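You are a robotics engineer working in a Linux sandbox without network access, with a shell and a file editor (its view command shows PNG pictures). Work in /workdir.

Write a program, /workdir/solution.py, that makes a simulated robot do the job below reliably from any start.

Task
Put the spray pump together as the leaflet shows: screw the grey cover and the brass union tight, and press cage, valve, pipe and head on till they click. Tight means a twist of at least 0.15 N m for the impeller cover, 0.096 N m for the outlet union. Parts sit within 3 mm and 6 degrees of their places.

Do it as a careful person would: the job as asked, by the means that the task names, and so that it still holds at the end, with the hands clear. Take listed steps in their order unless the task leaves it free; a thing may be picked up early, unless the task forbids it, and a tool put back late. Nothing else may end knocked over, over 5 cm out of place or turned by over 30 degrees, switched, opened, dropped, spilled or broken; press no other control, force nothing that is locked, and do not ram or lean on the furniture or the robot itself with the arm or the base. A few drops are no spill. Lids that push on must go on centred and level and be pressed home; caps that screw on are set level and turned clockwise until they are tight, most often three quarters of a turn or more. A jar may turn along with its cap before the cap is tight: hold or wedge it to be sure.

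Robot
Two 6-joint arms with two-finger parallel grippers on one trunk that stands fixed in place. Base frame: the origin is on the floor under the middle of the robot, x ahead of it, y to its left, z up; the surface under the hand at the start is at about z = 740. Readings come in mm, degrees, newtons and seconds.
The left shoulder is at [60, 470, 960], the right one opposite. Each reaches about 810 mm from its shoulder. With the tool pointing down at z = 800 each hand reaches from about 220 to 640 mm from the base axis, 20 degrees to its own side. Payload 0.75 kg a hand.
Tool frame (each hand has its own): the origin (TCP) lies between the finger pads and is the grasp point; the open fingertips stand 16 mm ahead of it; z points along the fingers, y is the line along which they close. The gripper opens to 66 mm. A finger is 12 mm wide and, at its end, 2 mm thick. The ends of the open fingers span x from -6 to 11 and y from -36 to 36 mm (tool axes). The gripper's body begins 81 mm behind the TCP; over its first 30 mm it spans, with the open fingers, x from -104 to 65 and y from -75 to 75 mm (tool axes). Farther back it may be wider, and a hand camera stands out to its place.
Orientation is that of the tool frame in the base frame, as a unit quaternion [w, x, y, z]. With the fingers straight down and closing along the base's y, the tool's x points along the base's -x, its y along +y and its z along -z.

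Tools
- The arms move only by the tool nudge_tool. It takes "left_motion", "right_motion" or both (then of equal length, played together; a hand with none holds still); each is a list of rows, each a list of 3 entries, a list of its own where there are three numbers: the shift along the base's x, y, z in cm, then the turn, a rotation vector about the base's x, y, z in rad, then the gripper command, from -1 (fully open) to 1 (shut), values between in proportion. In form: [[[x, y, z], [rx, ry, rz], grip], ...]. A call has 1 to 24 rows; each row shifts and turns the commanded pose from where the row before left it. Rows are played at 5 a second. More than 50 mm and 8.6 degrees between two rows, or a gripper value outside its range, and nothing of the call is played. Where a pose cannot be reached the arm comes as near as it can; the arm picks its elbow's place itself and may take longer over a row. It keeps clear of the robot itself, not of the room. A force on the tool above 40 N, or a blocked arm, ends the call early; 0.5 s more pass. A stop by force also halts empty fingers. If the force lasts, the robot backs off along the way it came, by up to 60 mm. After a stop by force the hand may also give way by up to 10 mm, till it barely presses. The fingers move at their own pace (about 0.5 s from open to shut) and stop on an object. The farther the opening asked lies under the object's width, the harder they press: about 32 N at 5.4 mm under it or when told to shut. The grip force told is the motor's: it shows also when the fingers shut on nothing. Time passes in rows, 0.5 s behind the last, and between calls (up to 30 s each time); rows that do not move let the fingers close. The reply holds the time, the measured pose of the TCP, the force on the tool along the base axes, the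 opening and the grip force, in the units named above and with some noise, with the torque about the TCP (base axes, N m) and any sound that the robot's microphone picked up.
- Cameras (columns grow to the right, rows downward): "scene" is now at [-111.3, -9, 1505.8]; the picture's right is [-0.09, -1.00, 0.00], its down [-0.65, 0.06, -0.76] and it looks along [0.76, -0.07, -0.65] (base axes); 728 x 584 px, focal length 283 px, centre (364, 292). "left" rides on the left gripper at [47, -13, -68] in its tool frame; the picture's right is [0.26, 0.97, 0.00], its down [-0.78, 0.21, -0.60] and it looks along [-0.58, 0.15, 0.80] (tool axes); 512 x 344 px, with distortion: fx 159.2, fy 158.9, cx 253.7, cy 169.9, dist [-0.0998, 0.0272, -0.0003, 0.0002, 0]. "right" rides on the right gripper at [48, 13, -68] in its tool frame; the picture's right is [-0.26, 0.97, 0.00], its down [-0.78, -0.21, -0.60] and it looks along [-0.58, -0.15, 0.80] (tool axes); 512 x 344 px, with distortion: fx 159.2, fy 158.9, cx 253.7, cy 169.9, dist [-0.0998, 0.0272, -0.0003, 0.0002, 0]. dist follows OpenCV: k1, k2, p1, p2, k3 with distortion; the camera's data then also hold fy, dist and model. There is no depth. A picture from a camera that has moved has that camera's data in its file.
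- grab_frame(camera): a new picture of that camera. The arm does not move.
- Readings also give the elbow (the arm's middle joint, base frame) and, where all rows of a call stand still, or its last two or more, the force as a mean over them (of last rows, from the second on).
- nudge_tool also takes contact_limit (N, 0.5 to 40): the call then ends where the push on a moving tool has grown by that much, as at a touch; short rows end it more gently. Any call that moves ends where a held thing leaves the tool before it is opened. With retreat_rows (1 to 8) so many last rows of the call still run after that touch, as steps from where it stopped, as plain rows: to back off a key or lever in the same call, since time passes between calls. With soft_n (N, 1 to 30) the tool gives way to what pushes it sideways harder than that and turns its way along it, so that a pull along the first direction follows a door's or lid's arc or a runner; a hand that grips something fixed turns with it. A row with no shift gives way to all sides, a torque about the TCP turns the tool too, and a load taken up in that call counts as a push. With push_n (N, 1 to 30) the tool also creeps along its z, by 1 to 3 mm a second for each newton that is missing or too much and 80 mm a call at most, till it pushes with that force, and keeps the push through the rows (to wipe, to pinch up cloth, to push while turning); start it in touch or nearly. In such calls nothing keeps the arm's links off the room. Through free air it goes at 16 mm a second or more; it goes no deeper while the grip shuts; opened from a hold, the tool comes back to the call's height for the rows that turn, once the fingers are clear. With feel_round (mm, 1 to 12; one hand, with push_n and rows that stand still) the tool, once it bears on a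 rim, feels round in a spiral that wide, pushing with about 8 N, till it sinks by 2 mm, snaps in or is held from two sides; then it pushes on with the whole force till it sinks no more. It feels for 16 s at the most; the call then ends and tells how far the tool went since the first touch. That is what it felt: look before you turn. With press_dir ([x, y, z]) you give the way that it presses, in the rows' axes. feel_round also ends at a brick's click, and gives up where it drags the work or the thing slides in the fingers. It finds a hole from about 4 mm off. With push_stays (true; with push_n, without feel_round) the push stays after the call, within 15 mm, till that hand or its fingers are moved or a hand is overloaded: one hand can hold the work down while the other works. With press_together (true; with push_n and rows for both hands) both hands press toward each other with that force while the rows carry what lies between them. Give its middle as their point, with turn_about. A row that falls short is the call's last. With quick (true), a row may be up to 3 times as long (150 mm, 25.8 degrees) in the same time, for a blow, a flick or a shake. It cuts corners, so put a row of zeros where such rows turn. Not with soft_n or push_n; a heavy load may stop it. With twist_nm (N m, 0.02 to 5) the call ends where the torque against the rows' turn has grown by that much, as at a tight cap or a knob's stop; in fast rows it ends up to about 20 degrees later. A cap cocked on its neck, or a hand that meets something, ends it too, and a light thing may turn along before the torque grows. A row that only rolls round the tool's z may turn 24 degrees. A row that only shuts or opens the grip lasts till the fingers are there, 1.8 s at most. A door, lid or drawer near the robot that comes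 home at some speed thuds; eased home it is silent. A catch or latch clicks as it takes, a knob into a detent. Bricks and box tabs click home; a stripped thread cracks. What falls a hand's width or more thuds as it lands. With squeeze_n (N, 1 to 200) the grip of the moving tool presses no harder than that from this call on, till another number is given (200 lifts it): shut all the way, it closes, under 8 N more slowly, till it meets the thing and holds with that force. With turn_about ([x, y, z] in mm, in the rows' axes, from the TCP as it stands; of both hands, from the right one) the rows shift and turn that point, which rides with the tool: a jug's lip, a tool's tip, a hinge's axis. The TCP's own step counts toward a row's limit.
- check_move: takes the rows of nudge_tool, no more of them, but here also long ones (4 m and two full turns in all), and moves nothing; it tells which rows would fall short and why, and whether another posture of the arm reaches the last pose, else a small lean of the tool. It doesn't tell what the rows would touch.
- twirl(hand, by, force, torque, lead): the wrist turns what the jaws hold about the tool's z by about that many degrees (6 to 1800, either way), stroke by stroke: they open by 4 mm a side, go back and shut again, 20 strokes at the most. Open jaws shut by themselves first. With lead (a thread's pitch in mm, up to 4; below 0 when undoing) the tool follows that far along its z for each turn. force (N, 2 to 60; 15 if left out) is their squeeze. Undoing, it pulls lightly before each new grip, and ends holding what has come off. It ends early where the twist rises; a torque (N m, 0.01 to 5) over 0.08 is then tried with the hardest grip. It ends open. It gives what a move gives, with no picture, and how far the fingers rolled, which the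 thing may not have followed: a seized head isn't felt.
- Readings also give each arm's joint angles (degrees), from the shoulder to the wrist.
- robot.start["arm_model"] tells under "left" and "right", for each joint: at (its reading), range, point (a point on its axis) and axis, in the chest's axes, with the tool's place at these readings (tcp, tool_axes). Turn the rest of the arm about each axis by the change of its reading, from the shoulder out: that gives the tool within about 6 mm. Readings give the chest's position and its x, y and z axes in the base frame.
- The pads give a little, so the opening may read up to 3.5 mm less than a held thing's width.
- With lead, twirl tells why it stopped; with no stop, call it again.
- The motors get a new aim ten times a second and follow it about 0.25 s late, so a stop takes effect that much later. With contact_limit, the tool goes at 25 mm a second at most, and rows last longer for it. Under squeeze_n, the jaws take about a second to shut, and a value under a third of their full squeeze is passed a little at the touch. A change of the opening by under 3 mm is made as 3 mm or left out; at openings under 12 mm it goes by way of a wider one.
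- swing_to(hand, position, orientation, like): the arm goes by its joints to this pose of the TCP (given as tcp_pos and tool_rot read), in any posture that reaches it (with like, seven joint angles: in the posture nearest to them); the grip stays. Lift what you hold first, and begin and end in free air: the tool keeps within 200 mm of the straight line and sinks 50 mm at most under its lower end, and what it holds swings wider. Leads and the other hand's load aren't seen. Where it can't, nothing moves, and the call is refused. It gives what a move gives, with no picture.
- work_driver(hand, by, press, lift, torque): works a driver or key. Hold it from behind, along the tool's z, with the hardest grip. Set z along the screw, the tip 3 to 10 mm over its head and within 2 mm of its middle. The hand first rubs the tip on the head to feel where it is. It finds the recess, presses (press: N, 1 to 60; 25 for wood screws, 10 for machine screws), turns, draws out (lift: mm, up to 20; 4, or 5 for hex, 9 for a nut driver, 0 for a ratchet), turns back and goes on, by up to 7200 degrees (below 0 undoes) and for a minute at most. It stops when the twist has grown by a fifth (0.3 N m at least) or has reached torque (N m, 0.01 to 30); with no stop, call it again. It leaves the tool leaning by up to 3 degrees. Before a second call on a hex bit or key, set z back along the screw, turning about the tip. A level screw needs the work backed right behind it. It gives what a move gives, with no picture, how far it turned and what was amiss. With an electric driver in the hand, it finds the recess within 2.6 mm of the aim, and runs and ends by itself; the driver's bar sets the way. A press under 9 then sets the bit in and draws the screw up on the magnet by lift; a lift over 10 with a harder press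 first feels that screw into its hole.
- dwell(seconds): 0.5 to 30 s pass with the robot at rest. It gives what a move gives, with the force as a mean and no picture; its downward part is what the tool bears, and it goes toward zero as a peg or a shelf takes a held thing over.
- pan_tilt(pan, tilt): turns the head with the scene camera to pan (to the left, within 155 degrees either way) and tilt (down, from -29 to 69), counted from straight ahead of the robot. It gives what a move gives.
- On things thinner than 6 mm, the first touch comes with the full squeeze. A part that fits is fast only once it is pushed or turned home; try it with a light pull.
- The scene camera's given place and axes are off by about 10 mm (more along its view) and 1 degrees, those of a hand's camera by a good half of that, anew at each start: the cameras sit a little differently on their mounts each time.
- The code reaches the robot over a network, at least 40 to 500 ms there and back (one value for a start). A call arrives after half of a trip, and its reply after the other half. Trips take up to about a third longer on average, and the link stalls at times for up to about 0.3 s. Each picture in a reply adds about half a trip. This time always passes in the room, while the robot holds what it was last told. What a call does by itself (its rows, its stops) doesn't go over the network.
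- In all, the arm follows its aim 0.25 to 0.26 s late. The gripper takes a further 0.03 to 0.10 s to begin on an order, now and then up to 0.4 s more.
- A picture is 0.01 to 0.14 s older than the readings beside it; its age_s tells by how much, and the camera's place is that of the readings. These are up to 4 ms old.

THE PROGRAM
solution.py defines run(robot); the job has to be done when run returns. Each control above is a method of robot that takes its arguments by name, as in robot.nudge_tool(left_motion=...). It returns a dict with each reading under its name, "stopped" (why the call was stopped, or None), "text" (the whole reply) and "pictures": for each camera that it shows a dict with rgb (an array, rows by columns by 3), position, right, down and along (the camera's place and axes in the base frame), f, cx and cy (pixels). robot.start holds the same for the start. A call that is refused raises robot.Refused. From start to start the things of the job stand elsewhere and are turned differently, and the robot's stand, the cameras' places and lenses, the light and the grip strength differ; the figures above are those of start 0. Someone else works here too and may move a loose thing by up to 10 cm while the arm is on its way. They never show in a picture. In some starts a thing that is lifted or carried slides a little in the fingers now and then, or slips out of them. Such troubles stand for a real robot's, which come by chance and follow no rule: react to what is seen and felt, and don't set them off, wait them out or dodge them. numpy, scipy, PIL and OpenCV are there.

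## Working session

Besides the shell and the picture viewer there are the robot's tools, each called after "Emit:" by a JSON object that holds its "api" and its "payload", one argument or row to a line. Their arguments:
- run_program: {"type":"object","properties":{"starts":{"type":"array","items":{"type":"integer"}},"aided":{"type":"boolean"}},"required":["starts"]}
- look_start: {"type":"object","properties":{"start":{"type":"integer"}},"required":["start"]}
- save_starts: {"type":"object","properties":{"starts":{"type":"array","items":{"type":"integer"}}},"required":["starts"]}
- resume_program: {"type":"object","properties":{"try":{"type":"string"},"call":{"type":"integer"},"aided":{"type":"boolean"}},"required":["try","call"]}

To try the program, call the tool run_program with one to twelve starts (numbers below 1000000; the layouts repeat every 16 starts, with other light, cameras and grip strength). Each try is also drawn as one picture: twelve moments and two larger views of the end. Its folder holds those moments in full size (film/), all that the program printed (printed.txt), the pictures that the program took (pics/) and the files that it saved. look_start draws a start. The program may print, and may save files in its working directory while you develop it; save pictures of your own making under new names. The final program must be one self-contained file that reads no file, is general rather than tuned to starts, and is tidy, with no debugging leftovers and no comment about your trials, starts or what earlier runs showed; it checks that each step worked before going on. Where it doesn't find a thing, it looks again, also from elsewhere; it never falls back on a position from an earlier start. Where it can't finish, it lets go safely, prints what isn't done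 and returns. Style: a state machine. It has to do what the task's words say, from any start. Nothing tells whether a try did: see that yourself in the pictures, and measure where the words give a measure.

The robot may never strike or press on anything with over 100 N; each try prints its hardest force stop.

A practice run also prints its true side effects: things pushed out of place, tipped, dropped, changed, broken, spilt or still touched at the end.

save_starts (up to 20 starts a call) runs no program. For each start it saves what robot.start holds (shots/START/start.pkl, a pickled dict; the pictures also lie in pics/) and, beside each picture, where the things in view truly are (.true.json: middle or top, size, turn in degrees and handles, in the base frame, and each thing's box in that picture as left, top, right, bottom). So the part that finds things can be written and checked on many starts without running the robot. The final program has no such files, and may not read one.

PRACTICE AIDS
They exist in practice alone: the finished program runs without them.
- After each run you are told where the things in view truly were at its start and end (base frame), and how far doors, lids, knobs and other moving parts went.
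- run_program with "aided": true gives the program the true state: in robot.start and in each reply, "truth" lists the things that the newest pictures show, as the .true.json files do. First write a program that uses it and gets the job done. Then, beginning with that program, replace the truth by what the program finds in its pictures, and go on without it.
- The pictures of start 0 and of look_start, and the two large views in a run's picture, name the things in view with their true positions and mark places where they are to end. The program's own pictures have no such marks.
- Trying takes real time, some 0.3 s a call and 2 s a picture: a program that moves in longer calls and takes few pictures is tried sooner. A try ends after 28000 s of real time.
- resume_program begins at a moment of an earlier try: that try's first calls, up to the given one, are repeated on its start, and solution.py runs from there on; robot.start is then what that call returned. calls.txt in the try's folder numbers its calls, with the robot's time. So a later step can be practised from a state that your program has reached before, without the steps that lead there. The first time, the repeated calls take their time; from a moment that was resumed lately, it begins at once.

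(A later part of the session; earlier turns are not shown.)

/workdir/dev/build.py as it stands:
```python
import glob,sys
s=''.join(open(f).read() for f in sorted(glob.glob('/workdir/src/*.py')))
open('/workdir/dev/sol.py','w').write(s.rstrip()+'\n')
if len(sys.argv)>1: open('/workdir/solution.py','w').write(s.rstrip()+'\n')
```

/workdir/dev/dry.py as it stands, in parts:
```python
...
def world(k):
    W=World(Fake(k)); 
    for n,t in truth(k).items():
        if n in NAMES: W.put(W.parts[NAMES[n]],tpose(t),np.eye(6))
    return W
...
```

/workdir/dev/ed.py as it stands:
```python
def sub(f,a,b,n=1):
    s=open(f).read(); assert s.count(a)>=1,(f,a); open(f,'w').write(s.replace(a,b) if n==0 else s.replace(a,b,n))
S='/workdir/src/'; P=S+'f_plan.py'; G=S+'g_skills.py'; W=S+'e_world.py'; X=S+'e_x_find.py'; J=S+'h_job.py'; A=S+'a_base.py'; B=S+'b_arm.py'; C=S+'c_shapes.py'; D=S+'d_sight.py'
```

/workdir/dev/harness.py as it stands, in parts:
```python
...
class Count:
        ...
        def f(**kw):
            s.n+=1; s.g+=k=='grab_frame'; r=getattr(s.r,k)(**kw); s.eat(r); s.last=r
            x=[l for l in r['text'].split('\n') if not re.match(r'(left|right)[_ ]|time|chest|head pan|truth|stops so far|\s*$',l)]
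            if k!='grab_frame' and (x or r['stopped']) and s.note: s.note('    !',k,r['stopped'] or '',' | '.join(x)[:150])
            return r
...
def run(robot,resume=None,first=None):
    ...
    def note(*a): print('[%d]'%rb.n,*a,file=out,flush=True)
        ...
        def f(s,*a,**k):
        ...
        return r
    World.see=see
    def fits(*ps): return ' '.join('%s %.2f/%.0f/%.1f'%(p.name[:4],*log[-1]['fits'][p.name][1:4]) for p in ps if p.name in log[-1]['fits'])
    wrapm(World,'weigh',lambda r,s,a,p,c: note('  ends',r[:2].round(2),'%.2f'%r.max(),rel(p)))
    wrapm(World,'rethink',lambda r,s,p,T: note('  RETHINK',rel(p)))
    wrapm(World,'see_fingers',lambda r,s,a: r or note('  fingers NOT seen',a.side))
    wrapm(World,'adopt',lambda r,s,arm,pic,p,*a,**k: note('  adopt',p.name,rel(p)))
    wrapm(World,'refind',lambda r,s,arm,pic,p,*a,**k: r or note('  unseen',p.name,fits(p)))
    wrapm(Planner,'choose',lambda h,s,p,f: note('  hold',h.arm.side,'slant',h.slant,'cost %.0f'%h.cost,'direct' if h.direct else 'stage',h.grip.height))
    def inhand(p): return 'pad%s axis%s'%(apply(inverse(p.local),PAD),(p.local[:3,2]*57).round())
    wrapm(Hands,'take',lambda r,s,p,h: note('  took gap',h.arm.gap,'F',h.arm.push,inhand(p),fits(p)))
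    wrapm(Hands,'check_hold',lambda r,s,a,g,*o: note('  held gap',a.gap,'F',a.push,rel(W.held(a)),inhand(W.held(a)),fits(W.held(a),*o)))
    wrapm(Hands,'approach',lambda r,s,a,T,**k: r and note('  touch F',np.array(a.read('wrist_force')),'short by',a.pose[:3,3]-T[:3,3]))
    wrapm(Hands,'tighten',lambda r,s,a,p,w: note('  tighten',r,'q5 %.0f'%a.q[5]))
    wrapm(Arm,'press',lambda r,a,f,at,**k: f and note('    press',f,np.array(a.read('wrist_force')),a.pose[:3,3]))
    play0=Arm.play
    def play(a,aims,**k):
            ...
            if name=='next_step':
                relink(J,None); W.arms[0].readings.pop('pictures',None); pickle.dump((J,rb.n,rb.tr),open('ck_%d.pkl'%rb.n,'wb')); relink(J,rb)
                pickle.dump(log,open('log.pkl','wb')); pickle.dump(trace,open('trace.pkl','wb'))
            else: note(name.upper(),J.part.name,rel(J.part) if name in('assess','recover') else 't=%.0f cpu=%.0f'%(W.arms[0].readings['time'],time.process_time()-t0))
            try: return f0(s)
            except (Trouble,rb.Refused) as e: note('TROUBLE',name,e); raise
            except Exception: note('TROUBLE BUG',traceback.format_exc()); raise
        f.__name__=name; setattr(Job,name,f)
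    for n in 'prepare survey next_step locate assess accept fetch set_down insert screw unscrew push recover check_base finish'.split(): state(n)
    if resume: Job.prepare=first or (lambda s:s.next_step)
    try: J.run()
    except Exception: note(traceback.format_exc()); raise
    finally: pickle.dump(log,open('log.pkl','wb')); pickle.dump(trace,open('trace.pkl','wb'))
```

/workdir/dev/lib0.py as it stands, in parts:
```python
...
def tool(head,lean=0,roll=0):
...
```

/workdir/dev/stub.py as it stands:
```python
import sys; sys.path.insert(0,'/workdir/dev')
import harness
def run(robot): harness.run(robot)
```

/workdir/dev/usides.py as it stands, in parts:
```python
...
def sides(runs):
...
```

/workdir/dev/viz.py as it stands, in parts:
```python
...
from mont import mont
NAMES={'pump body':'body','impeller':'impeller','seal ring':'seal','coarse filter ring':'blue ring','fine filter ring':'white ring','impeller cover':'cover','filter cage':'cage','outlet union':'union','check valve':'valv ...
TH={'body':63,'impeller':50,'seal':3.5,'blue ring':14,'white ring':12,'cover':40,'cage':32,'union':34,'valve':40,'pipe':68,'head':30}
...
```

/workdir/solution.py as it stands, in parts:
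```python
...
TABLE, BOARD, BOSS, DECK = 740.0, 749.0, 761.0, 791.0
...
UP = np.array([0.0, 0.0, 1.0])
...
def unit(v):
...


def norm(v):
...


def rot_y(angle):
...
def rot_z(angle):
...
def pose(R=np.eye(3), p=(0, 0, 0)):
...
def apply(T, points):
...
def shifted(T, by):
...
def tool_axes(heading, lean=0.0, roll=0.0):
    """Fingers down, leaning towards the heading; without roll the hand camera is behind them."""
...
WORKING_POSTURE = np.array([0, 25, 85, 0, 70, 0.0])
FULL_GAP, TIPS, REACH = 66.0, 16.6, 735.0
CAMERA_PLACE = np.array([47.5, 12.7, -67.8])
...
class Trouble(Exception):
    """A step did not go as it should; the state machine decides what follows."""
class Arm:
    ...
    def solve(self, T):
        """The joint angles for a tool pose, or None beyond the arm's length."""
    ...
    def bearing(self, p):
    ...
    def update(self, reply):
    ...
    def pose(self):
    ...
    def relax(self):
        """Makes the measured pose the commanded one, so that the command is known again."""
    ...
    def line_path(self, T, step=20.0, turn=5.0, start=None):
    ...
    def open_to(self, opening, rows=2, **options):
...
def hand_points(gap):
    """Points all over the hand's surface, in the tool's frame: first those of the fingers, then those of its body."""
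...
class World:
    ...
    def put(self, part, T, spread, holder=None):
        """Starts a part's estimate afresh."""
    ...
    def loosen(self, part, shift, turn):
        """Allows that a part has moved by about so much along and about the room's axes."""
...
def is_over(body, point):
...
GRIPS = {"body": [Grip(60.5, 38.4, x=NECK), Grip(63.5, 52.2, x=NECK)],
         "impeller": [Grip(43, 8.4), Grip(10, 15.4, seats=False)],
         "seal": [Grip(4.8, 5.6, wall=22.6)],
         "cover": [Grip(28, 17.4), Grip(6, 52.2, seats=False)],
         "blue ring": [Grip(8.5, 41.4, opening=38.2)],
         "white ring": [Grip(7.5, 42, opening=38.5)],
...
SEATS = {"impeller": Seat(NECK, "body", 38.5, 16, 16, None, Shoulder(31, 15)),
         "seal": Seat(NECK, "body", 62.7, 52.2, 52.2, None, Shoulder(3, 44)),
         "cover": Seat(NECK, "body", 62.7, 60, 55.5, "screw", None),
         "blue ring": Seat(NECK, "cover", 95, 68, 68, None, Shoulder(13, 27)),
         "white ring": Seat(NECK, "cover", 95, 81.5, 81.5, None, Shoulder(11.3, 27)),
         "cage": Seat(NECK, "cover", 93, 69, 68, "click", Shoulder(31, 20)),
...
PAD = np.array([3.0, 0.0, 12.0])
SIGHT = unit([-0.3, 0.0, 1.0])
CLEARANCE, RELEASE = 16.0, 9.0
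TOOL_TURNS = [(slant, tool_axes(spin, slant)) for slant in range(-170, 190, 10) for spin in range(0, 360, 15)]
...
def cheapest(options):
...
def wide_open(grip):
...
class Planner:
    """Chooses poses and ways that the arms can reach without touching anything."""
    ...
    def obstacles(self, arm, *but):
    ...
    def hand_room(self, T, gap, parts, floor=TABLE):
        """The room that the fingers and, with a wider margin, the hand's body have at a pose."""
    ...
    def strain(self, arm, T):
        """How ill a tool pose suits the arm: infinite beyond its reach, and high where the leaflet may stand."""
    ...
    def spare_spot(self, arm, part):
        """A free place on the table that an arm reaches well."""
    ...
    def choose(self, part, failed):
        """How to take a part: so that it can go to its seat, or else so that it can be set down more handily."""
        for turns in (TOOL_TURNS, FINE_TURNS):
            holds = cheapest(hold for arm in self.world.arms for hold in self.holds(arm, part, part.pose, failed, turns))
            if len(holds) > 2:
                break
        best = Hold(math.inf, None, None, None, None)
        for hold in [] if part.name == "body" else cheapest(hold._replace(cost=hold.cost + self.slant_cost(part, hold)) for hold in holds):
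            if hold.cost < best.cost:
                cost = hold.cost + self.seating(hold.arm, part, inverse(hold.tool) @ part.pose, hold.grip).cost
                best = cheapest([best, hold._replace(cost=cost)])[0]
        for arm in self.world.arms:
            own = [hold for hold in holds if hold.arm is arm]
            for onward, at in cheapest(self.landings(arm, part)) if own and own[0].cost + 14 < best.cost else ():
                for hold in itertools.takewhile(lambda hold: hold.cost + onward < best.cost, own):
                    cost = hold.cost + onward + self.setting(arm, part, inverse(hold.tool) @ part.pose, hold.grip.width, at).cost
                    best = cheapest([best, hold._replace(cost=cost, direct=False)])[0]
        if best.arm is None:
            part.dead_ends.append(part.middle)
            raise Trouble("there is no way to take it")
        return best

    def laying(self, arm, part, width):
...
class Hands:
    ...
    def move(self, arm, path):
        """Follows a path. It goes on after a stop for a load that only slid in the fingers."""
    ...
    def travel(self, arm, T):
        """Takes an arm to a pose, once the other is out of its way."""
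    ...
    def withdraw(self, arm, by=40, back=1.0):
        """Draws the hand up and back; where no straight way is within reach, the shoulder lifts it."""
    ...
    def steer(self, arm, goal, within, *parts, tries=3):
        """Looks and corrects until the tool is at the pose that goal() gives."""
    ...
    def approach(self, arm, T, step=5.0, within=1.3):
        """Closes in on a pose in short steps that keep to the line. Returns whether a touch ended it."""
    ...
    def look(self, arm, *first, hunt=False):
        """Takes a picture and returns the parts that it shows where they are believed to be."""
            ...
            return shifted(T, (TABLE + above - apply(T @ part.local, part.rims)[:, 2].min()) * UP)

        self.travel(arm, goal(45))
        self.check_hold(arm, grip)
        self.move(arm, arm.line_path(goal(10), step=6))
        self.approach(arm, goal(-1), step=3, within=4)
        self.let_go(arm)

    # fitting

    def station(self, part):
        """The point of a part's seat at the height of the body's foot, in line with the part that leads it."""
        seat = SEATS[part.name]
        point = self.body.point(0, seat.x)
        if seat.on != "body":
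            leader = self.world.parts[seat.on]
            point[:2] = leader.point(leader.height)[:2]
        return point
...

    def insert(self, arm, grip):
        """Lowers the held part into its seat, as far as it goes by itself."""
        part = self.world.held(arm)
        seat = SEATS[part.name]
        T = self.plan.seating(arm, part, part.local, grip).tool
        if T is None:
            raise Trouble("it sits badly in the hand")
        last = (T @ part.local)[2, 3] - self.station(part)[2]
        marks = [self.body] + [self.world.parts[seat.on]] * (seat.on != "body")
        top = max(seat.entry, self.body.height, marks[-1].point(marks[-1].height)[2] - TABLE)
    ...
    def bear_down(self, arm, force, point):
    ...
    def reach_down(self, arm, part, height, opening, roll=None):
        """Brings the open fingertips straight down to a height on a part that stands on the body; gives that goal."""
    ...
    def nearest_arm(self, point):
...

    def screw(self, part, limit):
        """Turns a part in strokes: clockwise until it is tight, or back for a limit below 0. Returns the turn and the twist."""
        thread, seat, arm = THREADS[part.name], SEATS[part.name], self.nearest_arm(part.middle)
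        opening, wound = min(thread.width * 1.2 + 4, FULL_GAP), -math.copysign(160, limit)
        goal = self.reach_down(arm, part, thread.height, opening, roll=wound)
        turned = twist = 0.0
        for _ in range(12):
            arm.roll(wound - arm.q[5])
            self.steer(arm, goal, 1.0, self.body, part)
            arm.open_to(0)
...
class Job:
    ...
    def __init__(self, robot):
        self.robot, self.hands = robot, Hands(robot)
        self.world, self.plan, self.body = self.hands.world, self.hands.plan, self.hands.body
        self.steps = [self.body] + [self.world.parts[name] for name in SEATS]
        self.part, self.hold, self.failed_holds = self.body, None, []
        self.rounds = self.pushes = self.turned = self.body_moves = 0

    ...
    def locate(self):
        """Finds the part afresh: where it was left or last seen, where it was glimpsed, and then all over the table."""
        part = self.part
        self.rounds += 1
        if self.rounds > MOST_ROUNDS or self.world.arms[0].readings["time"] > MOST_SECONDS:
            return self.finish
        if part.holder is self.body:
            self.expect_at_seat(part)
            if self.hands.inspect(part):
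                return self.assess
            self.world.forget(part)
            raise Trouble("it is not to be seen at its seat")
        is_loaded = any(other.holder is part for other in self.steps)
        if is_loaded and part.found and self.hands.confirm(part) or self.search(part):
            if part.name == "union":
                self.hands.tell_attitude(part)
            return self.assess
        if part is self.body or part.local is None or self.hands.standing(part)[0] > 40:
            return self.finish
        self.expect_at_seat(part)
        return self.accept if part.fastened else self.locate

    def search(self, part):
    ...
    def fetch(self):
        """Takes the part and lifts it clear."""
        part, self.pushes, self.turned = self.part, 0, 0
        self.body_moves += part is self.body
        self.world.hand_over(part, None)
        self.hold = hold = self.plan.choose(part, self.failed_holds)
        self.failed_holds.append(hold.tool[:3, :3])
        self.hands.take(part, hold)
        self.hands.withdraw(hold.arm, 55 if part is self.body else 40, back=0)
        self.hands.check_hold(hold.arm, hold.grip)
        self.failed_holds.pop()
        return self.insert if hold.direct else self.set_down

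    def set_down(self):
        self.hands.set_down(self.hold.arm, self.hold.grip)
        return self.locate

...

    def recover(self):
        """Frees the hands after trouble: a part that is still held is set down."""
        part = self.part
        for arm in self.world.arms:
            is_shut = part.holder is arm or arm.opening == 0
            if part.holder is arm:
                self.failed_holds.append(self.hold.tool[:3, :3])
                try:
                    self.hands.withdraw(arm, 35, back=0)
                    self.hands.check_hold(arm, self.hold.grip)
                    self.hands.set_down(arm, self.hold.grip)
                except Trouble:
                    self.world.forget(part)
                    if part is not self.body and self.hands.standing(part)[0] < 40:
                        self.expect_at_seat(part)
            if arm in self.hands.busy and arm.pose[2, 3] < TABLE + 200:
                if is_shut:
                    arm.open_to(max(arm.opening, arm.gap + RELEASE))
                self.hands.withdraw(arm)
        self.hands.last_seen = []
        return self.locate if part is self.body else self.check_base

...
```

```bash
cd /workdir/dev && python3 - <<'E'
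from ed import *
sub(G,'''    def insert(self, arm, grip):
''','''    def lean(self, part):
        """The level way from a seat's axis on the body to the middle of the part that belongs there."""
        return (part.middle - self.body.point(0, SEATS[part.name].x)) * [1, 1, 0]

    def insert(self, arm, grip):
''')
sub(G,'''    def screw(self, part, limit):
''','''    def straighten(self, part):
        """Brings a part that leans with its riser back over the outlet: the fingers close round that place from two sides."""
        arm, grip = self.nearest_arm(part.middle), GRIPS[part.name][0]
        goal = self.reach_down(arm, part, grip.height - 5, wide_open(grip), roll=-45)
        for turn in (0, 90):
            arm.roll(turn)
            self.steer(arm, lambda: shifted(goal(), -self.lean(part)) @ pose(rot_z(turn)), 0.8, self.body, part)
            arm.open_to(grip.width, rows=3)
            arm.open_to(wide_open(grip), rows=3)
            self.world.loosen(part, [2, 2, 0.3], 2)
        self.withdraw(arm)

    def screw(self, part, limit):
''')
sub(G,'''    # fitting
''','''    def drag(self, part):
        """Draws a part a little way towards a handier place, with the fingertips on its top."""
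        arm, T = self.plan.dragging(part)
        offset = T[:3, 3] - part.middle

        def goal(above):
            return pose(T[:3, :3], part.middle + offset + above * UP)

        arm.opening = DRAG_GAP
        self.travel(arm, goal(35))
        if part not in self.look(arm, part):
            raise Trouble("it is no longer where it was")
        self.move(arm, arm.line_path(goal(14), step=6))
        self.steer(arm, lambda: goal(12), 2.0, part, tries=2)
        self.approach(arm, goal(-3), step=3, within=3)
        way = 30 * unit((self.plan.spare_spot(arm, part) - part.middle) * [1, 1, 0])
        self.bear_down(arm, 7, apply(arm.pose, PAD))
        arm.play([q + arm.lead for q in arm.line_path(shifted(arm.pose, way - 3 * UP), step=3)])
        self.withdraw(arm)

    # fitting
''')
sub(P,'CLEARANCE, RELEASE = 16.0, 9.0','CLEARANCE, RELEASE, DRAG_GAP = 16.0, 9.0, 4')
sub(P,'''        """How to take a part: so that it can go to its seat, or else so that it can be set down more handily."""''',
'''        """How to take a part: so that it can go to its seat, or else so that it can be set down more handily. Or None."""''')
sub(P,'''        if best.arm is None:
            part.dead_ends.append(part.middle)
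            raise Trouble("there is no way to take it")
        return best
''','''        return None if best.arm is None else best

    def dragging(self, part):
        """The arm and the tool pose that best put the fingertips on the near side of a part's top."""
        rims, fingers, options = apply(part.pose, part.rims), hand_points(DRAG_GAP)[0], []
        top = rims[rims[:, 2] > rims[:, 2].max() - 2]
        for arm in self.world.arms:
            point = 0.7 * top[np.linalg.norm(top - arm.shoulder, axis=1).argmin()] + 0.3 * top.mean(0)
            for turn, lean, roll in itertools.product((-10, 0, 10), range(0, 66, 3), (0, -130, 130, -155, 155)):
                R = tool_axes(arm.bearing(point) + turn, lean, roll)
                T = pose(R, point - R @ fingers[(fingers @ R[2]).argmin()])
                cost = max(self.strain(arm, T), self.strain(arm, shifted(T, 35 * UP)))
                if cost < math.inf and self.hand_room(T, DRAG_GAP, self.obstacles(arm, part)) > 0:
                    options.append((cost + max(0, BOSS + 7 - apply(T, hand_points(FULL_GAP)[1])[:, 2].min()), arm, T))
        if not options:
            raise Trouble("it is out of reach")
        return cheapest(options)[0][1:]
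''')
sub(J,'''        self.failed_holds.append(hold.tool[:3, :3])
        self.hands.take''','''        if hold is None:
            return self.dead_end
        self.failed_holds.append(hold.tool[:3, :3])
        self.hands.take''')
sub(J,'''    def set_down(self):
''','''    def dead_end(self):
        """A part that cannot be taken is looked at again, and the body makes way for it; after that it is dragged."""
        part = self.part
        is_again = any(norm(part.middle - place) < 25 for place in part.dead_ends)
        part.dead_ends.append(part.middle)
        if not is_again or is_over(self.body, part.middle):
            raise Trouble("there is no way to take it")
        self.hands.drag(part)
        return self.locate

    def set_down(self):
''')
sub(J,'''            return self.accept
        if seat.fixing == "screw":''','''            is_leaning = part.name == "head" and norm(self.hands.lean(part)) > 2 and self.straightenings < 3
            return self.straighten if is_leaning else self.accept
        if seat.fixing == "screw":''')
sub(J,'self.rounds = self.pushes = self.turned = self.body_moves = 0','self.rounds = self.pushes = self.turned = self.body_moves = self.straightenings = 0')
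sub(J,'''    def recover(self):
''','''    def straighten(self):
        self.straightenings += 1
        self.hands.straighten(self.part)
        return self.locate

    def recover(self):
''')
sub(B,'66.0, 16.6, 735.0','66.0, 16.6, 750.0')
sub('harness.py',"lambda h,s,p,f: note('  hold'","lambda h,s,p,f: h and note('  hold'")
sub('harness.py',"push recover check_base","push straighten dead_end recover check_base")
E
cat > x_straight.py <<'E'
"resume at the end of an aided run and judge the head again"
import harness,os,glob
from viz import *
def run(robot):
    s=os.getcwd().split('start')[-1]
    ck=max(glob.glob('/workdir/runs/068_start%s/ck_*.pkl'%s),key=lambda f:int(f.split('_')[-1][:-4]))
    def begin(J):
        for a in J.world.arms:
            a.update({k:v for k,v in robot.start.items() if k!='pictures'}); a.relax()
        J.hands.last_seen=[]; J.hands.busy=set(J.world.arms); J.straightenings=0
        J.world.parts['head'].done=False
        return J.next_step
    harness.run(robot,resume=ck,first=begin)
E
cd .. && python3 dev/build.py && printf "import sys; sys.path.insert(0,'/workdir/dev')\nimport x_straight\ndef run(robot): x_straight.run(robot)\n" > solution.py; cd dev; cat > reach2.py <<'E'
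from dry import *
W=world(9); P=Planner(W)
for n in ['impeller','seal','cover']: W.put(W.parts[n],pose(p=[309,25,790]),np.eye(6))
W.put(W.body,pose(rot_z(-88),[309,3,740]),np.eye(6))
a=W.arms[0]
for n,tilt in [('blue ring',0),('seal',0),('cover',0),('cage',0),('head',0),('head',62),('valve',90),('union',90),('impeller',74),('pipe',90)]:
    p=W.parts[n]; old=p.local; o=[]
    for hd in ([0] if tilt==0 else [-34,10,56,146]):
        best=0
        for r in range(690,790,5):
            R=rot_z(hd)@rot_y(tilt); c=np.r_[a.shoulder[:2]+r*rot_z(-38)[:2,0],0]
            p.local=pose(R,c-R[:,2]*[1,1,0]*p.height/2+UP*(740-(p.rims@R[2]).min()))
            try: arm,T=P.dragging(p)
            except Trouble: break
            best=r,arm.solve(T).round().astype(int).tolist() if hd in(0,56) else ''
        o.append(best)
    print(n,tilt,o,flush=True); p.local=old
E
python3 reach2.py
```

```text
blue ring 0 [(750, [-38, 67, 48, -1, 14, 1])]
seal 0 [(745, [-38, 67, 48, -1, 17, 1])]
cover 0 [(760, [-41, 67, 47, 62, 13, -68])]
cage 0 [(780, [34, 67, 51, 96, 12, -102])]
head 0 [(760, [-38, 67, 46, -1, 13, 2])]
head 62 [(750, ''), (750, ''), (755, [-41, 67, 48, 65, 12, -71]), (755, '')]
valve 90 [(760, ''), (755, ''), (745, [-40, 67, 48, 42, 15, -48]), (745, '')]
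union 90 [(750, ''), (750, ''), (750, [-37, 67, 47, -2, 12, 2]), (745, '')]
impeller 74 [(750, ''), (750, ''), (750, [-37, 67, 47, -2, 12, 2]), (750, '')]
pipe 90 [(765, ''), (770, ''), (775, [34, 67, 50, 61, 12, -68]), (755, '')]
```

Emit:
{"api": "resume_program", "payload": {
  "try": "068_start121",
  "call": 1302,
  "aided": true
}}

```text
start 121: the program ran to its end; ended at 1967 s after 67 calls; force stops 0; side effects: none; picture: runs/070_start121/film.png
truly, at the start (base frame, mm): pump body middle [525.0, -53.0, 771.0], turned 122.0 degrees; impeller middle [503.0, 116.0, 774.0], turned -96.0 degrees; seal ring middle [511.0, 196.0, 763.0], turned -96.0 degrees; coarse filter ring middle [637.0, 111.0, 754.0], turned -110.0 degrees; fine filter ring middle [576.0, 187.0, 755.0], turned 38.0 degrees; impeller cover middle [479.0, 281.0, 769.0], turned -169.0 degrees; filter cage middle [636.0, 315.0, 761.0], turned -110.0 degrees; outlet union middle [502.0, -252.0, 762.0], turned -136.0 degrees; check valve middle [615.0, -303.0, 760.0], turned -3.0 degrees; riser pipe middle [606.0, -234.0, 783.0], turned -106.0 degrees; spray head middle [562.0, -302.0, 764.0], turned 112.0 degrees; filter board middle [553.0, 191.0, 752.0], turned -96.0 degrees
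truly, at the end (base frame, mm): pump body middle [308.0, 3.0, 771.0], turned -82.0 degrees; coarse filter ring middle [305.0, 25.0, 815.0], turned -124.0 degrees; impeller cover middle [305.0, 25.0, 815.0], turned 128.0 degrees; filter cage middle [305.0, 25.0, 824.0], turned 176.0 degrees; outlet union middle [314.0, -39.0, 804.0], turned -124.0 degrees; check valve middle [314.0, -39.0, 829.0], turned -38.0 degrees; riser pipe middle [314.0, -39.0, 872.0], turned -71.0 degrees; spray head middle [314.0, -39.0, 909.0], turned -108.0 degrees; riser board middle [559.0, -261.0, 750.0], turned -105.0 degrees; filter board middle [542.0, 192.0, 752.0], turned -97.0 degrees
The pump is put together.
```

```bash
cd /workdir && cat runs/070_start121/log.txt; cp dev/stub.py solution.py
```

```text
[1304] CHECK_BASE head t=1867 cpu=0
[1309] LOCATE head t=1882 cpu=1
[1311]   jump head 0.8/5 est[ -1.8   0.8 153.3]/5 true[ -3.  -0. 154.]/4 head 0.80/73/1.9
[1313] ASSESS head est[ -2.9  -1.1 155.3]/5 true[ -3.  -0. 154.]/4
[1313] STRAIGHTEN head t=1891 cpu=3
[1349]   jump head 4.2/1 est[  1.    0.3 152.9]/3 true[ -0.   2. 154.]/2 head 0.92/55/2.2
[1362] LOCATE head t=1950 cpu=7
[1366] ASSESS head est[  0.   -0.1 154.6]/2 true[ -0.   1. 154.]/2
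[1366] ACCEPT head t=1958 cpu=8
[1366] FINISH body t=1958 cpu=8
```

Emit:
{"api": "run_program", "payload": {
  "starts": [137,136,131,133,128,140,141,142,143,144,145,146],
  "aided": true
}}

```text
start 137: the program ran to its end; ended at 1654 s after 1079 calls; force stops 0; side effects: none; picture: runs/071_start137/film.png
truly, at the start (base frame, mm): pump body middle [525.0, -53.0, 771.0], turned 122.0 degrees; impeller middle [503.0, 116.0, 774.0], turned -96.0 degrees; seal ring middle [511.0, 196.0, 763.0], turned -96.0 degrees; coarse filter ring middle [637.0, 111.0, 754.0], turned -110.0 degrees; fine filter ring middle [576.0, 187.0, 755.0], turned 38.0 degrees; impeller cover middle [479.0, 281.0, 769.0], turned -169.0 degrees; filter cage middle [636.0, 315.0, 761.0], turned -110.0 degrees; outlet union middle [502.0, -252.0, 762.0], turned -136.0 degrees; check valve middle [615.0, -303.0, 760.0], turned -3.0 degrees; riser pipe middle [606.0, -234.0, 783.0], turned -106.0 degrees; spray head middle [562.0, -302.0, 764.0], turned 112.0 degrees; riser board middle [559.0, -260.0, 750.0], turned -106.0 degrees; folded yellow t-shirt middle [570.0, 777.0, 750.0], turned -91.0 degrees
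truly, at the end (base frame, mm): pump body middle [312.0, -11.0, 771.0], turned -93.0 degrees; seal ring middle [314.0, 11.0, 794.0], turned -157.0 degrees; coarse filter ring middle [313.0, 10.0, 815.0], turned 165.0 degrees; fine filter ring middle [314.0, 10.0, 828.0], turned 11.0 degrees; impeller cover middle [314.0, 11.0, 815.0], turned 148.0 degrees; filter cage middle [314.0, 11.0, 824.0], turned -177.0 degrees; outlet union middle [310.0, -54.0, 804.0], turned -118.0 degrees; check valve middle [310.0, -54.0, 829.0], turned -47.0 degrees; riser pipe middle [310.0, -55.0, 872.0], turned -72.0 degrees; spray head middle [310.0, -55.0, 909.0], turned 158.0 degrees; riser board middle [561.0, -262.0, 750.0], turned -104.0 degrees; filter board middle [548.0, 194.0, 752.0], turned -97.0 degrees
cover: turned by 733 degrees to a twist of 0.58 N m
union: turned by 1087 degrees to a twist of 0.39 N m
The pump is put together.

start 136: the program ran to its end; ended at 1922 s after 1176 calls; force stops 0; side effects: none; picture: runs/071_start136/film.png
truly, at the start (base frame, mm): pump body middle [594.0, -25.0, 771.0], turned -9.0 degrees; impeller middle [486.0, 113.0, 774.0], turned 138.0 degrees; seal ring middle [515.0, 197.0, 763.0], turned -87.0 degrees; coarse filter ring middle [639.0, 135.0, 756.0], turned 51.0 degrees; fine filter ring middle [629.0, 207.0, 755.0], turned -86.0 degrees; impeller cover middle [528.0, 302.0, 769.0], turned 89.0 degrees; filter cage middle [630.0, 295.0, 765.0], turned -161.0 degrees; outlet union middle [498.0, -261.0, 762.0], turned 96.0 degrees; check valve middle [536.0, -143.0, 751.0], turned -105.0 degrees; riser pipe middle [597.0, -211.0, 783.0], turned -90.0 degrees; spray head middle [567.0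, -306.0, 764.0], turned -61.0 degrees; riser board middle [559.0, -249.0, 750.0], turned -90.0 degrees; filter board middle [557.0, 199.0, 752.0], turned -87.0 degrees
truly, at the end (base frame, mm): pump body middle [312.0, -11.0, 771.0], turned -103.0 degrees; seal ring middle [317.0, 10.0, 794.0], turned -164.0 degrees; coarse filter ring middle [317.0, 10.0, 815.0], turned -66.0 degrees; fine filter ring middle [317.0, 10.0, 828.0], turned -135.0 degrees; impeller cover middle [317.0, 10.0, 815.0], turned 32.0 degrees; filter cage middle [317.0, 10.0, 824.0], turned 140.0 degrees; outlet union middle [302.0, -53.0, 804.0], turned 6.0 degrees; check valve middle [302.0, -53.0, 829.0], turned -171.0 degrees; riser pipe middle [302.0, -53.0, 871.0], turned -62.0 degrees; spray head middle [303.0, -53.0, 909.0], turned -71.0 degrees; riser board middle [557.0, -251.0, 750.0], turned -90.0 degrees; filter board middle [557.0, 195.0, 752.0], turned -87.0 degrees
cover: turned by 732 degrees to a twist of 0.54 N m
union: turned by 1690 degrees to a twist of 0.35 N m
The pump is put together.

start 131: the program ran to its end; ended at 1478 s after 972 calls; force stops 0; side effects: none; picture: runs/071_start131/film.png
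truly, at the start (base frame, mm): pump body middle [593.0, -44.0, 771.0], turned 16.0 degrees; impeller middle [481.0, 110.0, 774.0], turned -2.0 degrees; seal ring middle [517.0, 186.0, 763.0], turned -90.0 degrees; coarse filter ring middle [592.0, 68.0, 756.0], turned -97.0 degrees; fine filter ring middle [579.0, 202.0, 755.0], turned 101.0 degrees; impeller cover middle [517.0, 269.0, 769.0], turned -90.0 degrees; filter cage middle [596.0, 285.0, 765.0], turned -59.0 degrees; outlet union middle [548.0, -190.0, 762.0], turned 163.0 degrees; check valve middle [498.0, -336.0, 753.0], turned 158.0 degrees; riser pipe middle [597.0, -211.0, 783.0], turned -90.0 degrees; spray head middle [557.0, -314.0, 764.0], turned 60.0 degrees; filter board middle [559.0, 186.0, 752.0], turned -90.0 degrees; riser board middle [559.0, -249.0, 750.0], turned -90.0 degrees
truly, at the end (base frame, mm): pump body middle [305.0, 2.0, 771.0], turned -83.0 degrees; seal ring middle [302.0, 24.0, 794.0], turned -147.0 degrees; coarse filter ring middle [303.0, 24.0, 815.0], turned -103.0 degrees; fine filter ring middle [303.0, 24.0, 828.0], turned 67.0 degrees; impeller cover middle [302.0, 24.0, 815.0], turned -157.0 degrees; filter cage middle [302.0, 24.0, 824.0], turned -113.0 degrees; outlet union middle [310.0, -40.0, 804.0], turned -124.0 degrees; check valve middle [310.0, -40.0, 829.0], turned 34.0 degrees; riser pipe middle [310.0, -41.0, 871.0], turned -71.0 degrees; spray head middle [310.0, -41.0, 909.0], turned 100.0 degrees; riser board middle [557.0, -250.0, 750.0], turned -90.0 degrees; filter board middle [557.0, 184.0, 752.0], turned -90.0 degrees
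cover: turned by 732 degrees to a twist of 0.65 N m
union: turned by 1094 degrees to a twist of 0.43 N m
The pump is put together.

start 133: the program ran to its end; ended at 3072 s after 1500 calls; force stops 0; side effects: none; picture: runs/071_start133/film.png
truly, at the start (base frame, mm): pump body middle [601.0, -80.0, 771.0], turned -21.0 degrees; impeller middle [546.0, 102.0, 774.0], turned -60.0 degrees; seal ring middle [517.0, 186.0, 763.0], turned -90.0 degrees; coarse filter ring middle [592.0, 169.0, 756.0], turned -82.0 degrees; fine filter ring middle [475.0, 100.0, 755.0], turned -81.0 degrees; impeller cover middle [517.0, 269.0, 769.0], turned -90.0 degrees; filter cage middle [614.0, 287.0, 765.0], turned 110.0 degrees; outlet union middle [642.0, -219.0, 753.0], turned -144.0 degrees; check valve middle [564.0, -266.0, 760.0], turned -54.0 degrees; riser pipe middle [592.0, -220.0, 783.0], turned -87.0 degrees; spray head middle [572.0, -318.0, 764.0], turned -84.0 degrees; filter board middle [559.0, 186.0, 752.0], turned -90.0 degrees; riser board middle [556.0, -260.0, 750.0], turned -87.0 degrees
truly, at the end (base frame, mm): pump body middle [317.0, 2.0, 771.0], turned -82.0 degrees; seal ring middle [314.0, 23.0, 794.0], turned -133.0 degrees; coarse filter ring middle [314.0, 24.0, 815.0], turned -83.0 degrees; fine filter ring middle [314.0, 24.0, 828.0], turned -95.0 degrees; impeller cover middle [314.0, 24.0, 815.0], turned -124.0 degrees; filter cage middle [314.0, 24.0, 824.0], turned 64.0 degrees; outlet union middle [323.0, -41.0, 804.0], turned 10.0 degrees; check valve middle [323.0, -41.0, 829.0], turned 66.0 degrees; riser pipe middle [323.0, -41.0, 871.0], turned -99.0 degrees; spray head middle [323.0, -41.0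, 909.0], turned 175.0 degrees; riser board middle [566.0, -274.0, 750.0], turned -78.0 degrees; filter board middle [560.0, 184.0, 752.0], turned -90.0 degrees
cover: turned by 728 degrees to a twist of 0.63 N m
union: something is in the fingers' way
union: something is in the fingers' way
union: turned by 1090 degrees to a twist of 0.38 N m
head: something is in the fingers' way
head: it is not in the hand
head: the right arm was stopped (stopped in row 7 (right hand): the arm was blocked (forearm on something outside); the commanded pose is now the measured one)
The pump is put together.

start 128: the program ran to its end; ended at 1971 s after 1065 calls; force stops 0; side effects: none; picture: runs/071_start128/film.png
truly, at the start (base frame, mm): pump body middle [536.0, -64.0, 771.0], turned 121.0 degrees; impeller middle [560.0, 103.0, 774.0], turned 70.0 degrees; seal ring middle [527.0, 204.0, 763.0], turned -88.0 degrees; coarse filter ring middle [634.0, 141.0, 756.0], turned -131.0 degrees; fine filter ring middle [611.0, 206.0, 755.0], turned -88.0 degrees; impeller cover middle [499.0, 301.0, 769.0], turned 106.0 degrees; filter cage middle [626.0, 304.0, 765.0], turned 150.0 degrees; outlet union middle [509.0, -301.0, 763.0], turned 124.0 degrees; check valve middle [522.0, -140.0, 751.0], turned 80.0 degrees; riser pipe middle [598.0, -219.0, 783.0], turned -96.0 degrees; spray head middle [579.0, -267.0, 764.0], turned -51.0 degrees; riser board middle [557.0, -253.0, 750.0], turned -96.0 degrees; folded yellow t-shirt middle [570.0, 777.0, 750.0], turned -91.0 degrees
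truly, at the end (base frame, mm): pump body middle [318.0, -14.0, 771.0], turned -89.0 degrees; seal ring middle [318.0, 7.0, 794.0], turned -157.0 degrees; coarse filter ring middle [318.0, 7.0, 815.0], turned 132.0 degrees; fine filter ring middle [318.0, 7.0, 828.0], turned -138.0 degrees; impeller cover middle [318.0, 8.0, 815.0], turned 63.0 degrees; filter cage middle [318.0, 8.0, 824.0], turned 91.0 degrees; outlet union middle [319.0, -57.0, 804.0], turned -131.0 degrees; check valve middle [319.0, -57.0, 830.0], turned 61.0 degrees; riser pipe middle [318.0, -58.0, 872.0], turned -69.0 degrees; spray head middle [318.0, -58.0, 909.0], turned -3.0 degrees; riser board middle [557.0, -250.0, 750.0], turned -97.0 degrees; filter board middle [570.0, 201.0, 752.0], turned -88.0 degrees
cover: turned by 728 degrees to a twist of 0.45 N m
union: turned by 1096 degrees to a twist of 0.43 N m
The pump is put together.

start 140: the program ran to its end; ended at 1893 s after 1161 calls; force stops 1, the hardest at 40 N; side effects: none; picture: runs/071_start140/film.png
truly, at the start (base frame, mm): pump body middle [509.0, -56.0, 771.0], turned 177.0 degrees; impeller middle [557.0, 130.0, 774.0], turned -93.0 degrees; seal ring middle [517.0, 186.0, 763.0], turned -90.0 degrees; coarse filter ring middle [625.0, 163.0, 756.0], turned -164.0 degrees; fine filter ring middle [653.0, 267.0, 752.0], turned -89.0 degrees; impeller cover middle [466.0, 280.0, 767.0], turned -116.0 degrees; filter cage middle [573.0, 277.0, 765.0], turned 178.0 degrees; outlet union middle [420.0, -415.0, 753.0], turned -130.0 degrees; check valve middle [552.0, -189.0, 760.0], turned -120.0 degrees; riser pipe middle [597.0, -211.0, 783.0], turned -90.0 degrees; spray head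 middle [538.0, -314.0, 764.0], turned -139.0 degrees; folded yellow t-shirt middle [570.0, 777.0, 750.0], turned -91.0 degrees
truly, at the end (base frame, mm): pump body middle [309.0, -18.0, 771.0], turned -96.0 degrees; seal ring middle [312.0, 4.0, 794.0], turned -159.0 degrees; coarse filter ring middle [311.0, 4.0, 815.0], turned 63.0 degrees; fine filter ring middle [311.0, 3.0, 828.0], turned 132.0 degrees; impeller cover middle [311.0, 4.0, 815.0], turned 164.0 degrees; filter cage middle [311.0, 4.0, 824.0], turned 139.0 degrees; outlet union middle [305.0, -61.0, 804.0], turned 146.0 degrees; check valve middle [305.0, -61.0, 829.0], turned -71.0 degrees; riser pipe middle [305.0, -61.0, 871.0], turned -151.0 degrees; spray head middle [306.0, -60.0, 910.0], turned -47.0 degrees; riser board middle [632.0, -298.0, 750.0], turned -117.0 degrees; filter board middle [556.0, 186.0, 752.0], turned -89.0 degrees
cover: turned by 728 degrees to a twist of 0.54 N m
union: turned by 1098 degrees to a twist of 0.33 N m
pipe: it is not in the hand
The pump is put together.

start 141: the program ran to its end; ended at 1804 s after 1062 calls; force stops 0; side effects: none; picture: runs/071_start141/film.png
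truly, at the start (base frame, mm): pump body middle [574.0, -93.0, 771.0], turned 66.0 degrees; impeller middle [503.0, 54.0, 774.0], turned -92.0 degrees; seal ring middle [505.0, 133.0, 763.0], turned -92.0 degrees; coarse filter ring middle [603.0, 27.0, 756.0], turned -178.0 degrees; fine filter ring middle [637.0, 111.0, 753.0], turned 89.0 degrees; impeller cover middle [472.0, 245.0, 767.0], turned 17.0 degrees; filter cage middle [608.0, 262.0, 762.0], turned 158.0 degrees; outlet union middle [551.0, -312.0, 762.0], turned 155.0 degrees; check valve middle [472.0, -400.0, 751.0], turned 93.0 degrees; riser pipe middle [596.0, -263.0, 783.0], turned -92.0 degrees; spray head middle [642.0, -381.0, 755.0], turned -16.0 degrees; filter board middle [547.0, 132.0, 752.0], turned -92.0 degrees; riser board middle [556.0, -300.0, 750.0], turned -92.0 degrees
truly, at the end (base frame, mm): pump body middle [304.0, -9.0, 771.0], turned -109.0 degrees; seal ring middle [311.0, 12.0, 794.0], turned -155.0 degrees; coarse filter ring middle [311.0, 12.0, 815.0], turned 76.0 degrees; fine filter ring middle [311.0, 12.0, 828.0], turned -37.0 degrees; impeller cover middle [311.0, 12.0, 815.0], turned -2.0 degrees; filter cage middle [311.0, 12.0, 824.0], turned 111.0 degrees; outlet union middle [290.0, -49.0, 804.0], turned -114.0 degrees; check valve middle [290.0, -49.0, 829.0], turned -120.0 degrees; riser pipe middle [291.0, -49.0, 871.0], turned -41.0 degrees; spray head middle [291.0, -49.0, 909.0], turned 44.0 degrees; riser board middle [556.0, -300.0, 750.0], turned -92.0 degrees; filter board middle [542.0, 134.0, 752.0], turned -93.0 degrees; folded yellow t-shirt middle [570.0, 726.0, 750.0], turned -91.0 degrees
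cover: turned by 729 degrees to a twist of 0.53 N m
union: turned by 1084 degrees to a twist of 0.38 N m
valve: the right arm was stopped (stopped in row 12 (right hand): the held thing left the tool; the commanded pose is now the measured one)
The pump is put together.

start 142: the program ran to its end; ended at 1927 s after 1133 calls; force stops 0; side effects: none; picture: runs/071_start142/film.png
truly, at the start (base frame, mm): pump body middle [599.0, -57.0, 771.0], turned 37.0 degrees; impeller middle [550.0, 103.0, 774.0], turned -7.0 degrees; seal ring middle [515.0, 186.0, 763.0], turned -87.0 degrees; coarse filter ring middle [636.0, 88.0, 756.0], turned 77.0 degrees; fine filter ring middle [596.0, 208.0, 755.0], turned 97.0 degrees; impeller cover middle [475.0, 259.0, 769.0], turned 23.0 degrees; filter cage middle [645.0, 295.0, 762.0], turned -111.0 degrees; outlet union middle [550.0, -264.0, 762.0], turned 5.0 degrees; check valve middle [544.0, -302.0, 760.0], turned 98.0 degrees; riser pipe middle [590.0, -219.0, 783.0], turned -91.0 degrees; spray head middle [603.0, -278.0, 764.0], turned 160.0 degrees; filter board middle [557.0, 188.0, 752.0], turned -87.0 degrees; riser board middle [551.0, -256.0, 750.0], turned -91.0 degrees
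truly, at the end (base frame, mm): pump body middle [305.0, 24.0, 771.0], turned -72.0 degrees; seal ring middle [299.0, 45.0, 794.0], turned -149.0 degrees; coarse filter ring middle [298.0, 44.0, 815.0], turned -41.0 degrees; fine filter ring middle [298.0, 45.0, 828.0], turned 56.0 degrees; impeller cover middle [298.0, 45.0, 815.0], turned -9.0 degrees; filter cage middle [298.0, 45.0, 824.0], turned -86.0 degrees; outlet union middle [318.0, -17.0, 804.0], turned 56.0 degrees; check valve middle [319.0, -17.0, 829.0], turned 40.0 degrees; riser pipe middle [319.0, -16.0, 871.0], turned -57.0 degrees; spray head middle [319.0, -16.0, 909.0], turned -148.0 degrees; riser board middle [547.0, -257.0, 750.0], turned -90.0 degrees; filter board middle [558.0, 186.0, 752.0], turned -87.0 degrees
body: the right arm was stopped (stopped in row 11 (right hand): the held thing left the tool; the commanded pose is now the measured one)
cover: turned by 732 degrees to a twist of 0.50 N m
union: the right arm was stopped (stopped in row 8 (right hand): the held thing left the tool; the commanded pose is now the measured one)
union: turned by 1093 degrees to a twist of 0.36 N m
The pump is put together.

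start 143: the program ran to its end; ended at 1607 s after 1063 calls; force stops 0; side effects: none; picture: runs/071_start143/film.png
truly, at the start (base frame, mm): pump body middle [559.0, -48.0, 771.0], turned 131.0 degrees; impeller middle [553.0, 112.0, 774.0], turned 179.0 degrees; seal ring middle [517.0, 186.0, 763.0], turned -90.0 degrees; coarse filter ring middle [622.0, 155.0, 756.0], turned 169.0 degrees; fine filter ring middle [465.0, 90.0, 752.0], turned 20.0 degrees; impeller cover middle [497.0, 320.0, 766.0], turned -139.0 degrees; filter cage middle [605.0, 304.0, 765.0], turned -28.0 degrees; outlet union middle [553.0, -210.0, 762.0], turned 165.0 degrees; check valve middle [468.0, -244.0, 753.0], turned 90.0 degrees; riser pipe middle [591.0, -211.0, 783.0], turned -82.0 degrees; spray head middle [506.0, -289.0, 764.0], turned 56.0 degrees; filter board middle [559.0, 186.0, 752.0], turned -90.0 degrees; riser board middle [558.0, -254.0, 750.0], turned -82.0 degrees
truly, at the end (base frame, mm): pump body middle [309.0, -1.0, 771.0], turned -92.0 degrees; seal ring middle [309.0, 22.0, 794.0], turned -158.0 degrees; coarse filter ring middle [309.0, 21.0, 815.0], turned 43.0 degrees; fine filter ring middle [309.0, 21.0, 828.0], turned 35.0 degrees; impeller cover middle [309.0, 21.0, 815.0], turned -130.0 degrees; filter cage middle [309.0, 21.0, 824.0], turned 175.0 degrees; outlet union middle [307.0, -44.0, 804.0], turned -100.0 degrees; check valve middle [307.0, -43.0, 829.0], turned 51.0 degrees; riser pipe middle [307.0, -43.0, 871.0], turned -51.0 degrees; spray head middle [307.0, -43.0, 909.0], turned 107.0 degrees; riser board middle [552.0, -256.0, 750.0], turned -81.0 degrees; filter board middle [559.0, 185.0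, 752.0], turned -90.0 degrees
cover: turned by 731 degrees to a twist of 0.55 N m
white ring: it is not to be seen in the hand
white ring: it is not to be seen at its seat
union: turned by 1093 degrees to a twist of 0.45 N m
The pump is put together.

start 144: the program ran to its end; ended at 1821 s after 1161 calls; force stops 0; side effects: none; picture: runs/071_start144/film.png
truly, at the start (base frame, mm): pump body middle [536.0, -64.0, 771.0], turned 121.0 degrees; impeller middle [560.0, 102.0, 774.0], turned 70.0 degrees; seal ring middle [527.0, 204.0, 763.0], turned -88.0 degrees; coarse filter ring middle [634.0, 140.0, 756.0], turned -131.0 degrees; fine filter ring middle [611.0, 206.0, 755.0], turned -88.0 degrees; impeller cover middle [500.0, 301.0, 769.0], turned 106.0 degrees; filter cage middle [627.0, 303.0, 765.0], turned 150.0 degrees; outlet union middle [509.0, -301.0, 763.0], turned 124.0 degrees; check valve middle [522.0, -140.0, 751.0], turned 80.0 degrees; riser pipe middle [598.0, -219.0, 783.0], turned -96.0 degrees; spray head middle [579.0, -268.0, 764.0], turned -51.0 degrees; riser board middle [557.0, -253.0, 750.0], turned -96.0 degrees; folded yellow t-shirt middle [570.0, 776.0, 750.0], turned -91.0 degrees
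truly, at the end (base frame, mm): pump body middle [303.0, 7.0, 771.0], turned -80.0 degrees; seal ring middle [300.0, 28.0, 794.0], turned -137.0 degrees; coarse filter ring middle [299.0, 28.0, 815.0], turned -46.0 degrees; fine filter ring middle [299.0, 28.0, 828.0], turned -119.0 degrees; impeller cover middle [300.0, 28.0, 815.0], turned 75.0 degrees; filter cage middle [300.0, 28.0, 824.0], turned 114.0 degrees; outlet union middle [311.0, -36.0, 804.0], turned 89.0 degrees; check valve middle [311.0, -36.0, 829.0], turned -73.0 degrees; riser pipe middle [311.0, -36.0, 871.0], turned -66.0 degrees; spray head middle [311.0, -36.0, 909.0], turned -2.0 degrees; riser board middle [557.0, -253.0, 750.0], turned -96.0 degrees; filter board middle [568.0, 203.0, 752.0], turned -89.0 degrees
cover: turned by 734 degrees to a twist of 0.51 N m
union: the right arm was stopped (stopped in row 6 (right hand): the held thing left the tool; the commanded pose is now the measured one)
union: turned by 1085 degrees to a twist of 0.34 N m
The pump is put together.

start 145: the program ran to its end; ended at 1002 s after 548 calls; force stops 0; side effects: none; picture: runs/071_start145/film.png
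truly, at the start (base frame, mm): pump body middle [547.0, -74.0, 771.0], turned -175.0 degrees; impeller middle [515.0, 83.0, 774.0], turned 177.0 degrees; seal ring middle [523.0, 199.0, 763.0], turned -94.0 degrees; coarse filter ring middle [650.0, 70.0, 753.0], turned 165.0 degrees; fine filter ring middle [634.0, 195.0, 755.0], turned 24.0 degrees; impeller cover middle [540.0, 310.0, 769.0], turned 59.0 degrees; filter cage middle [625.0, 272.0, 765.0], turned -77.0 degrees; outlet union middle [535.0, -162.0, 753.0], turned 172.0 degrees; check valve middle [510.0, -345.0, 751.0], turned -75.0 degrees; riser pipe middle [597.0, -211.0, 783.0], turned -90.0 degrees; spray head middle [562.0, -307.0, 764.0], turned -83.0 degrees; filter board middle [565.0, 196.0, 752.0], turned -94.0 degrees; riser board middle [559.0, -249.0, 750.0], turned -90.0 degrees
truly, at the end (base frame, mm): pump body middle [309.0, -3.0, 771.0], turned -83.0 degrees; coarse filter ring middle [659.0, 8.0, 747.0], turned 161.0 degrees; fine filter ring middle [634.0, 194.0, 755.0], turned 24.0 degrees; impeller cover middle [306.0, 18.0, 815.0], turned 23.0 degrees; filter cage middle [625.0, 271.0, 765.0], turned -77.0 degrees; outlet union middle [535.0, -162.0, 753.0], turned 172.0 degrees; check valve middle [510.0, -345.0, 751.0], turned -75.0 degrees; riser pipe middle [597.0, -211.0, 783.0], turned -90.0 degrees; spray head middle [562.0, -307.0, 764.0], turned -83.0 degrees; riser board middle [559.0, -249.0, 750.0], turned -90.0 degrees; filter board middle [565.0, 195.0, 752.0], turned -93.0 degrees
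cover: turned by 726 degrees to a twist of 0.57 N m
blue ring: it is no longer where it was
blue ring: there is no way to take it
blue ring: it is out of reach
blue ring: it is out of reach
Not done: blue ring, white ring, cage, union, valve, pipe, head

start 146: the program ran to its end; ended at 1983 s after 1076 calls; force stops 0; side effects: none; picture: runs/071_start146/film.png
truly, at the start (base frame, mm): pump body middle [534.0, -98.0, 771.0], turned -13.0 degrees; impeller middle [450.0, 46.0, 754.0], turned -44.0 degrees; seal ring middle [517.0, 186.0, 763.0], turned -90.0 degrees; coarse filter ring middle [590.0, 167.0, 756.0], turned 61.0 degrees; fine filter ring middle [462.0, 111.0, 752.0], turned 84.0 degrees; impeller cover middle [466.0, 287.0, 767.0], turned 172.0 degrees; filter cage middle [583.0, 266.0, 765.0], turned 172.0 degrees; outlet union middle [502.0, -256.0, 762.0], turned -158.0 degrees; check valve middle [492.0, -316.0, 760.0], turned -91.0 degrees; riser pipe middle [591.0, -215.0, 783.0], turned -87.0 degrees; spray head middle [591.0, -319.0, 764.0], turned 89.0 degrees; riser board middle [555.0, -255.0, 750.0], turned -87.0 degrees; filter board middle [559.0, 186.0, 752.0], turned -90.0 degrees
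truly, at the end (base frame, mm): pump body middle [297.0, 8.0, 771.0], turned -87.0 degrees; seal ring middle [296.0, 30.0, 794.0], turned -127.0 degrees; coarse filter ring middle [296.0, 30.0, 815.0], turned 53.0 degrees; fine filter ring middle [296.0, 30.0, 828.0], turned 31.0 degrees; impeller cover middle [296.0, 30.0, 815.0], turned -178.0 degrees; filter cage middle [296.0, 30.0, 824.0], turned -96.0 degrees; outlet union middle [300.0, -35.0, 804.0], turned -119.0 degrees; check valve middle [300.0, -35.0, 829.0], turned 51.0 degrees; riser pipe middle [300.0, -35.0, 871.0], turned -58.0 degrees; spray head middle [300.0, -36.0, 909.0], turned 130.0 degrees; riser board middle [557.0, -255.0, 750.0], turned -87.0 degrees; filter board middle [558.0, 180.0, 752.0], turned -90.0 degrees
cover: turned by 732 degrees to a twist of 0.56 N m
cage: it is no longer where it was
union: turned by 1088 degrees to a twist of 0.35 N m
The pump is put together.
```

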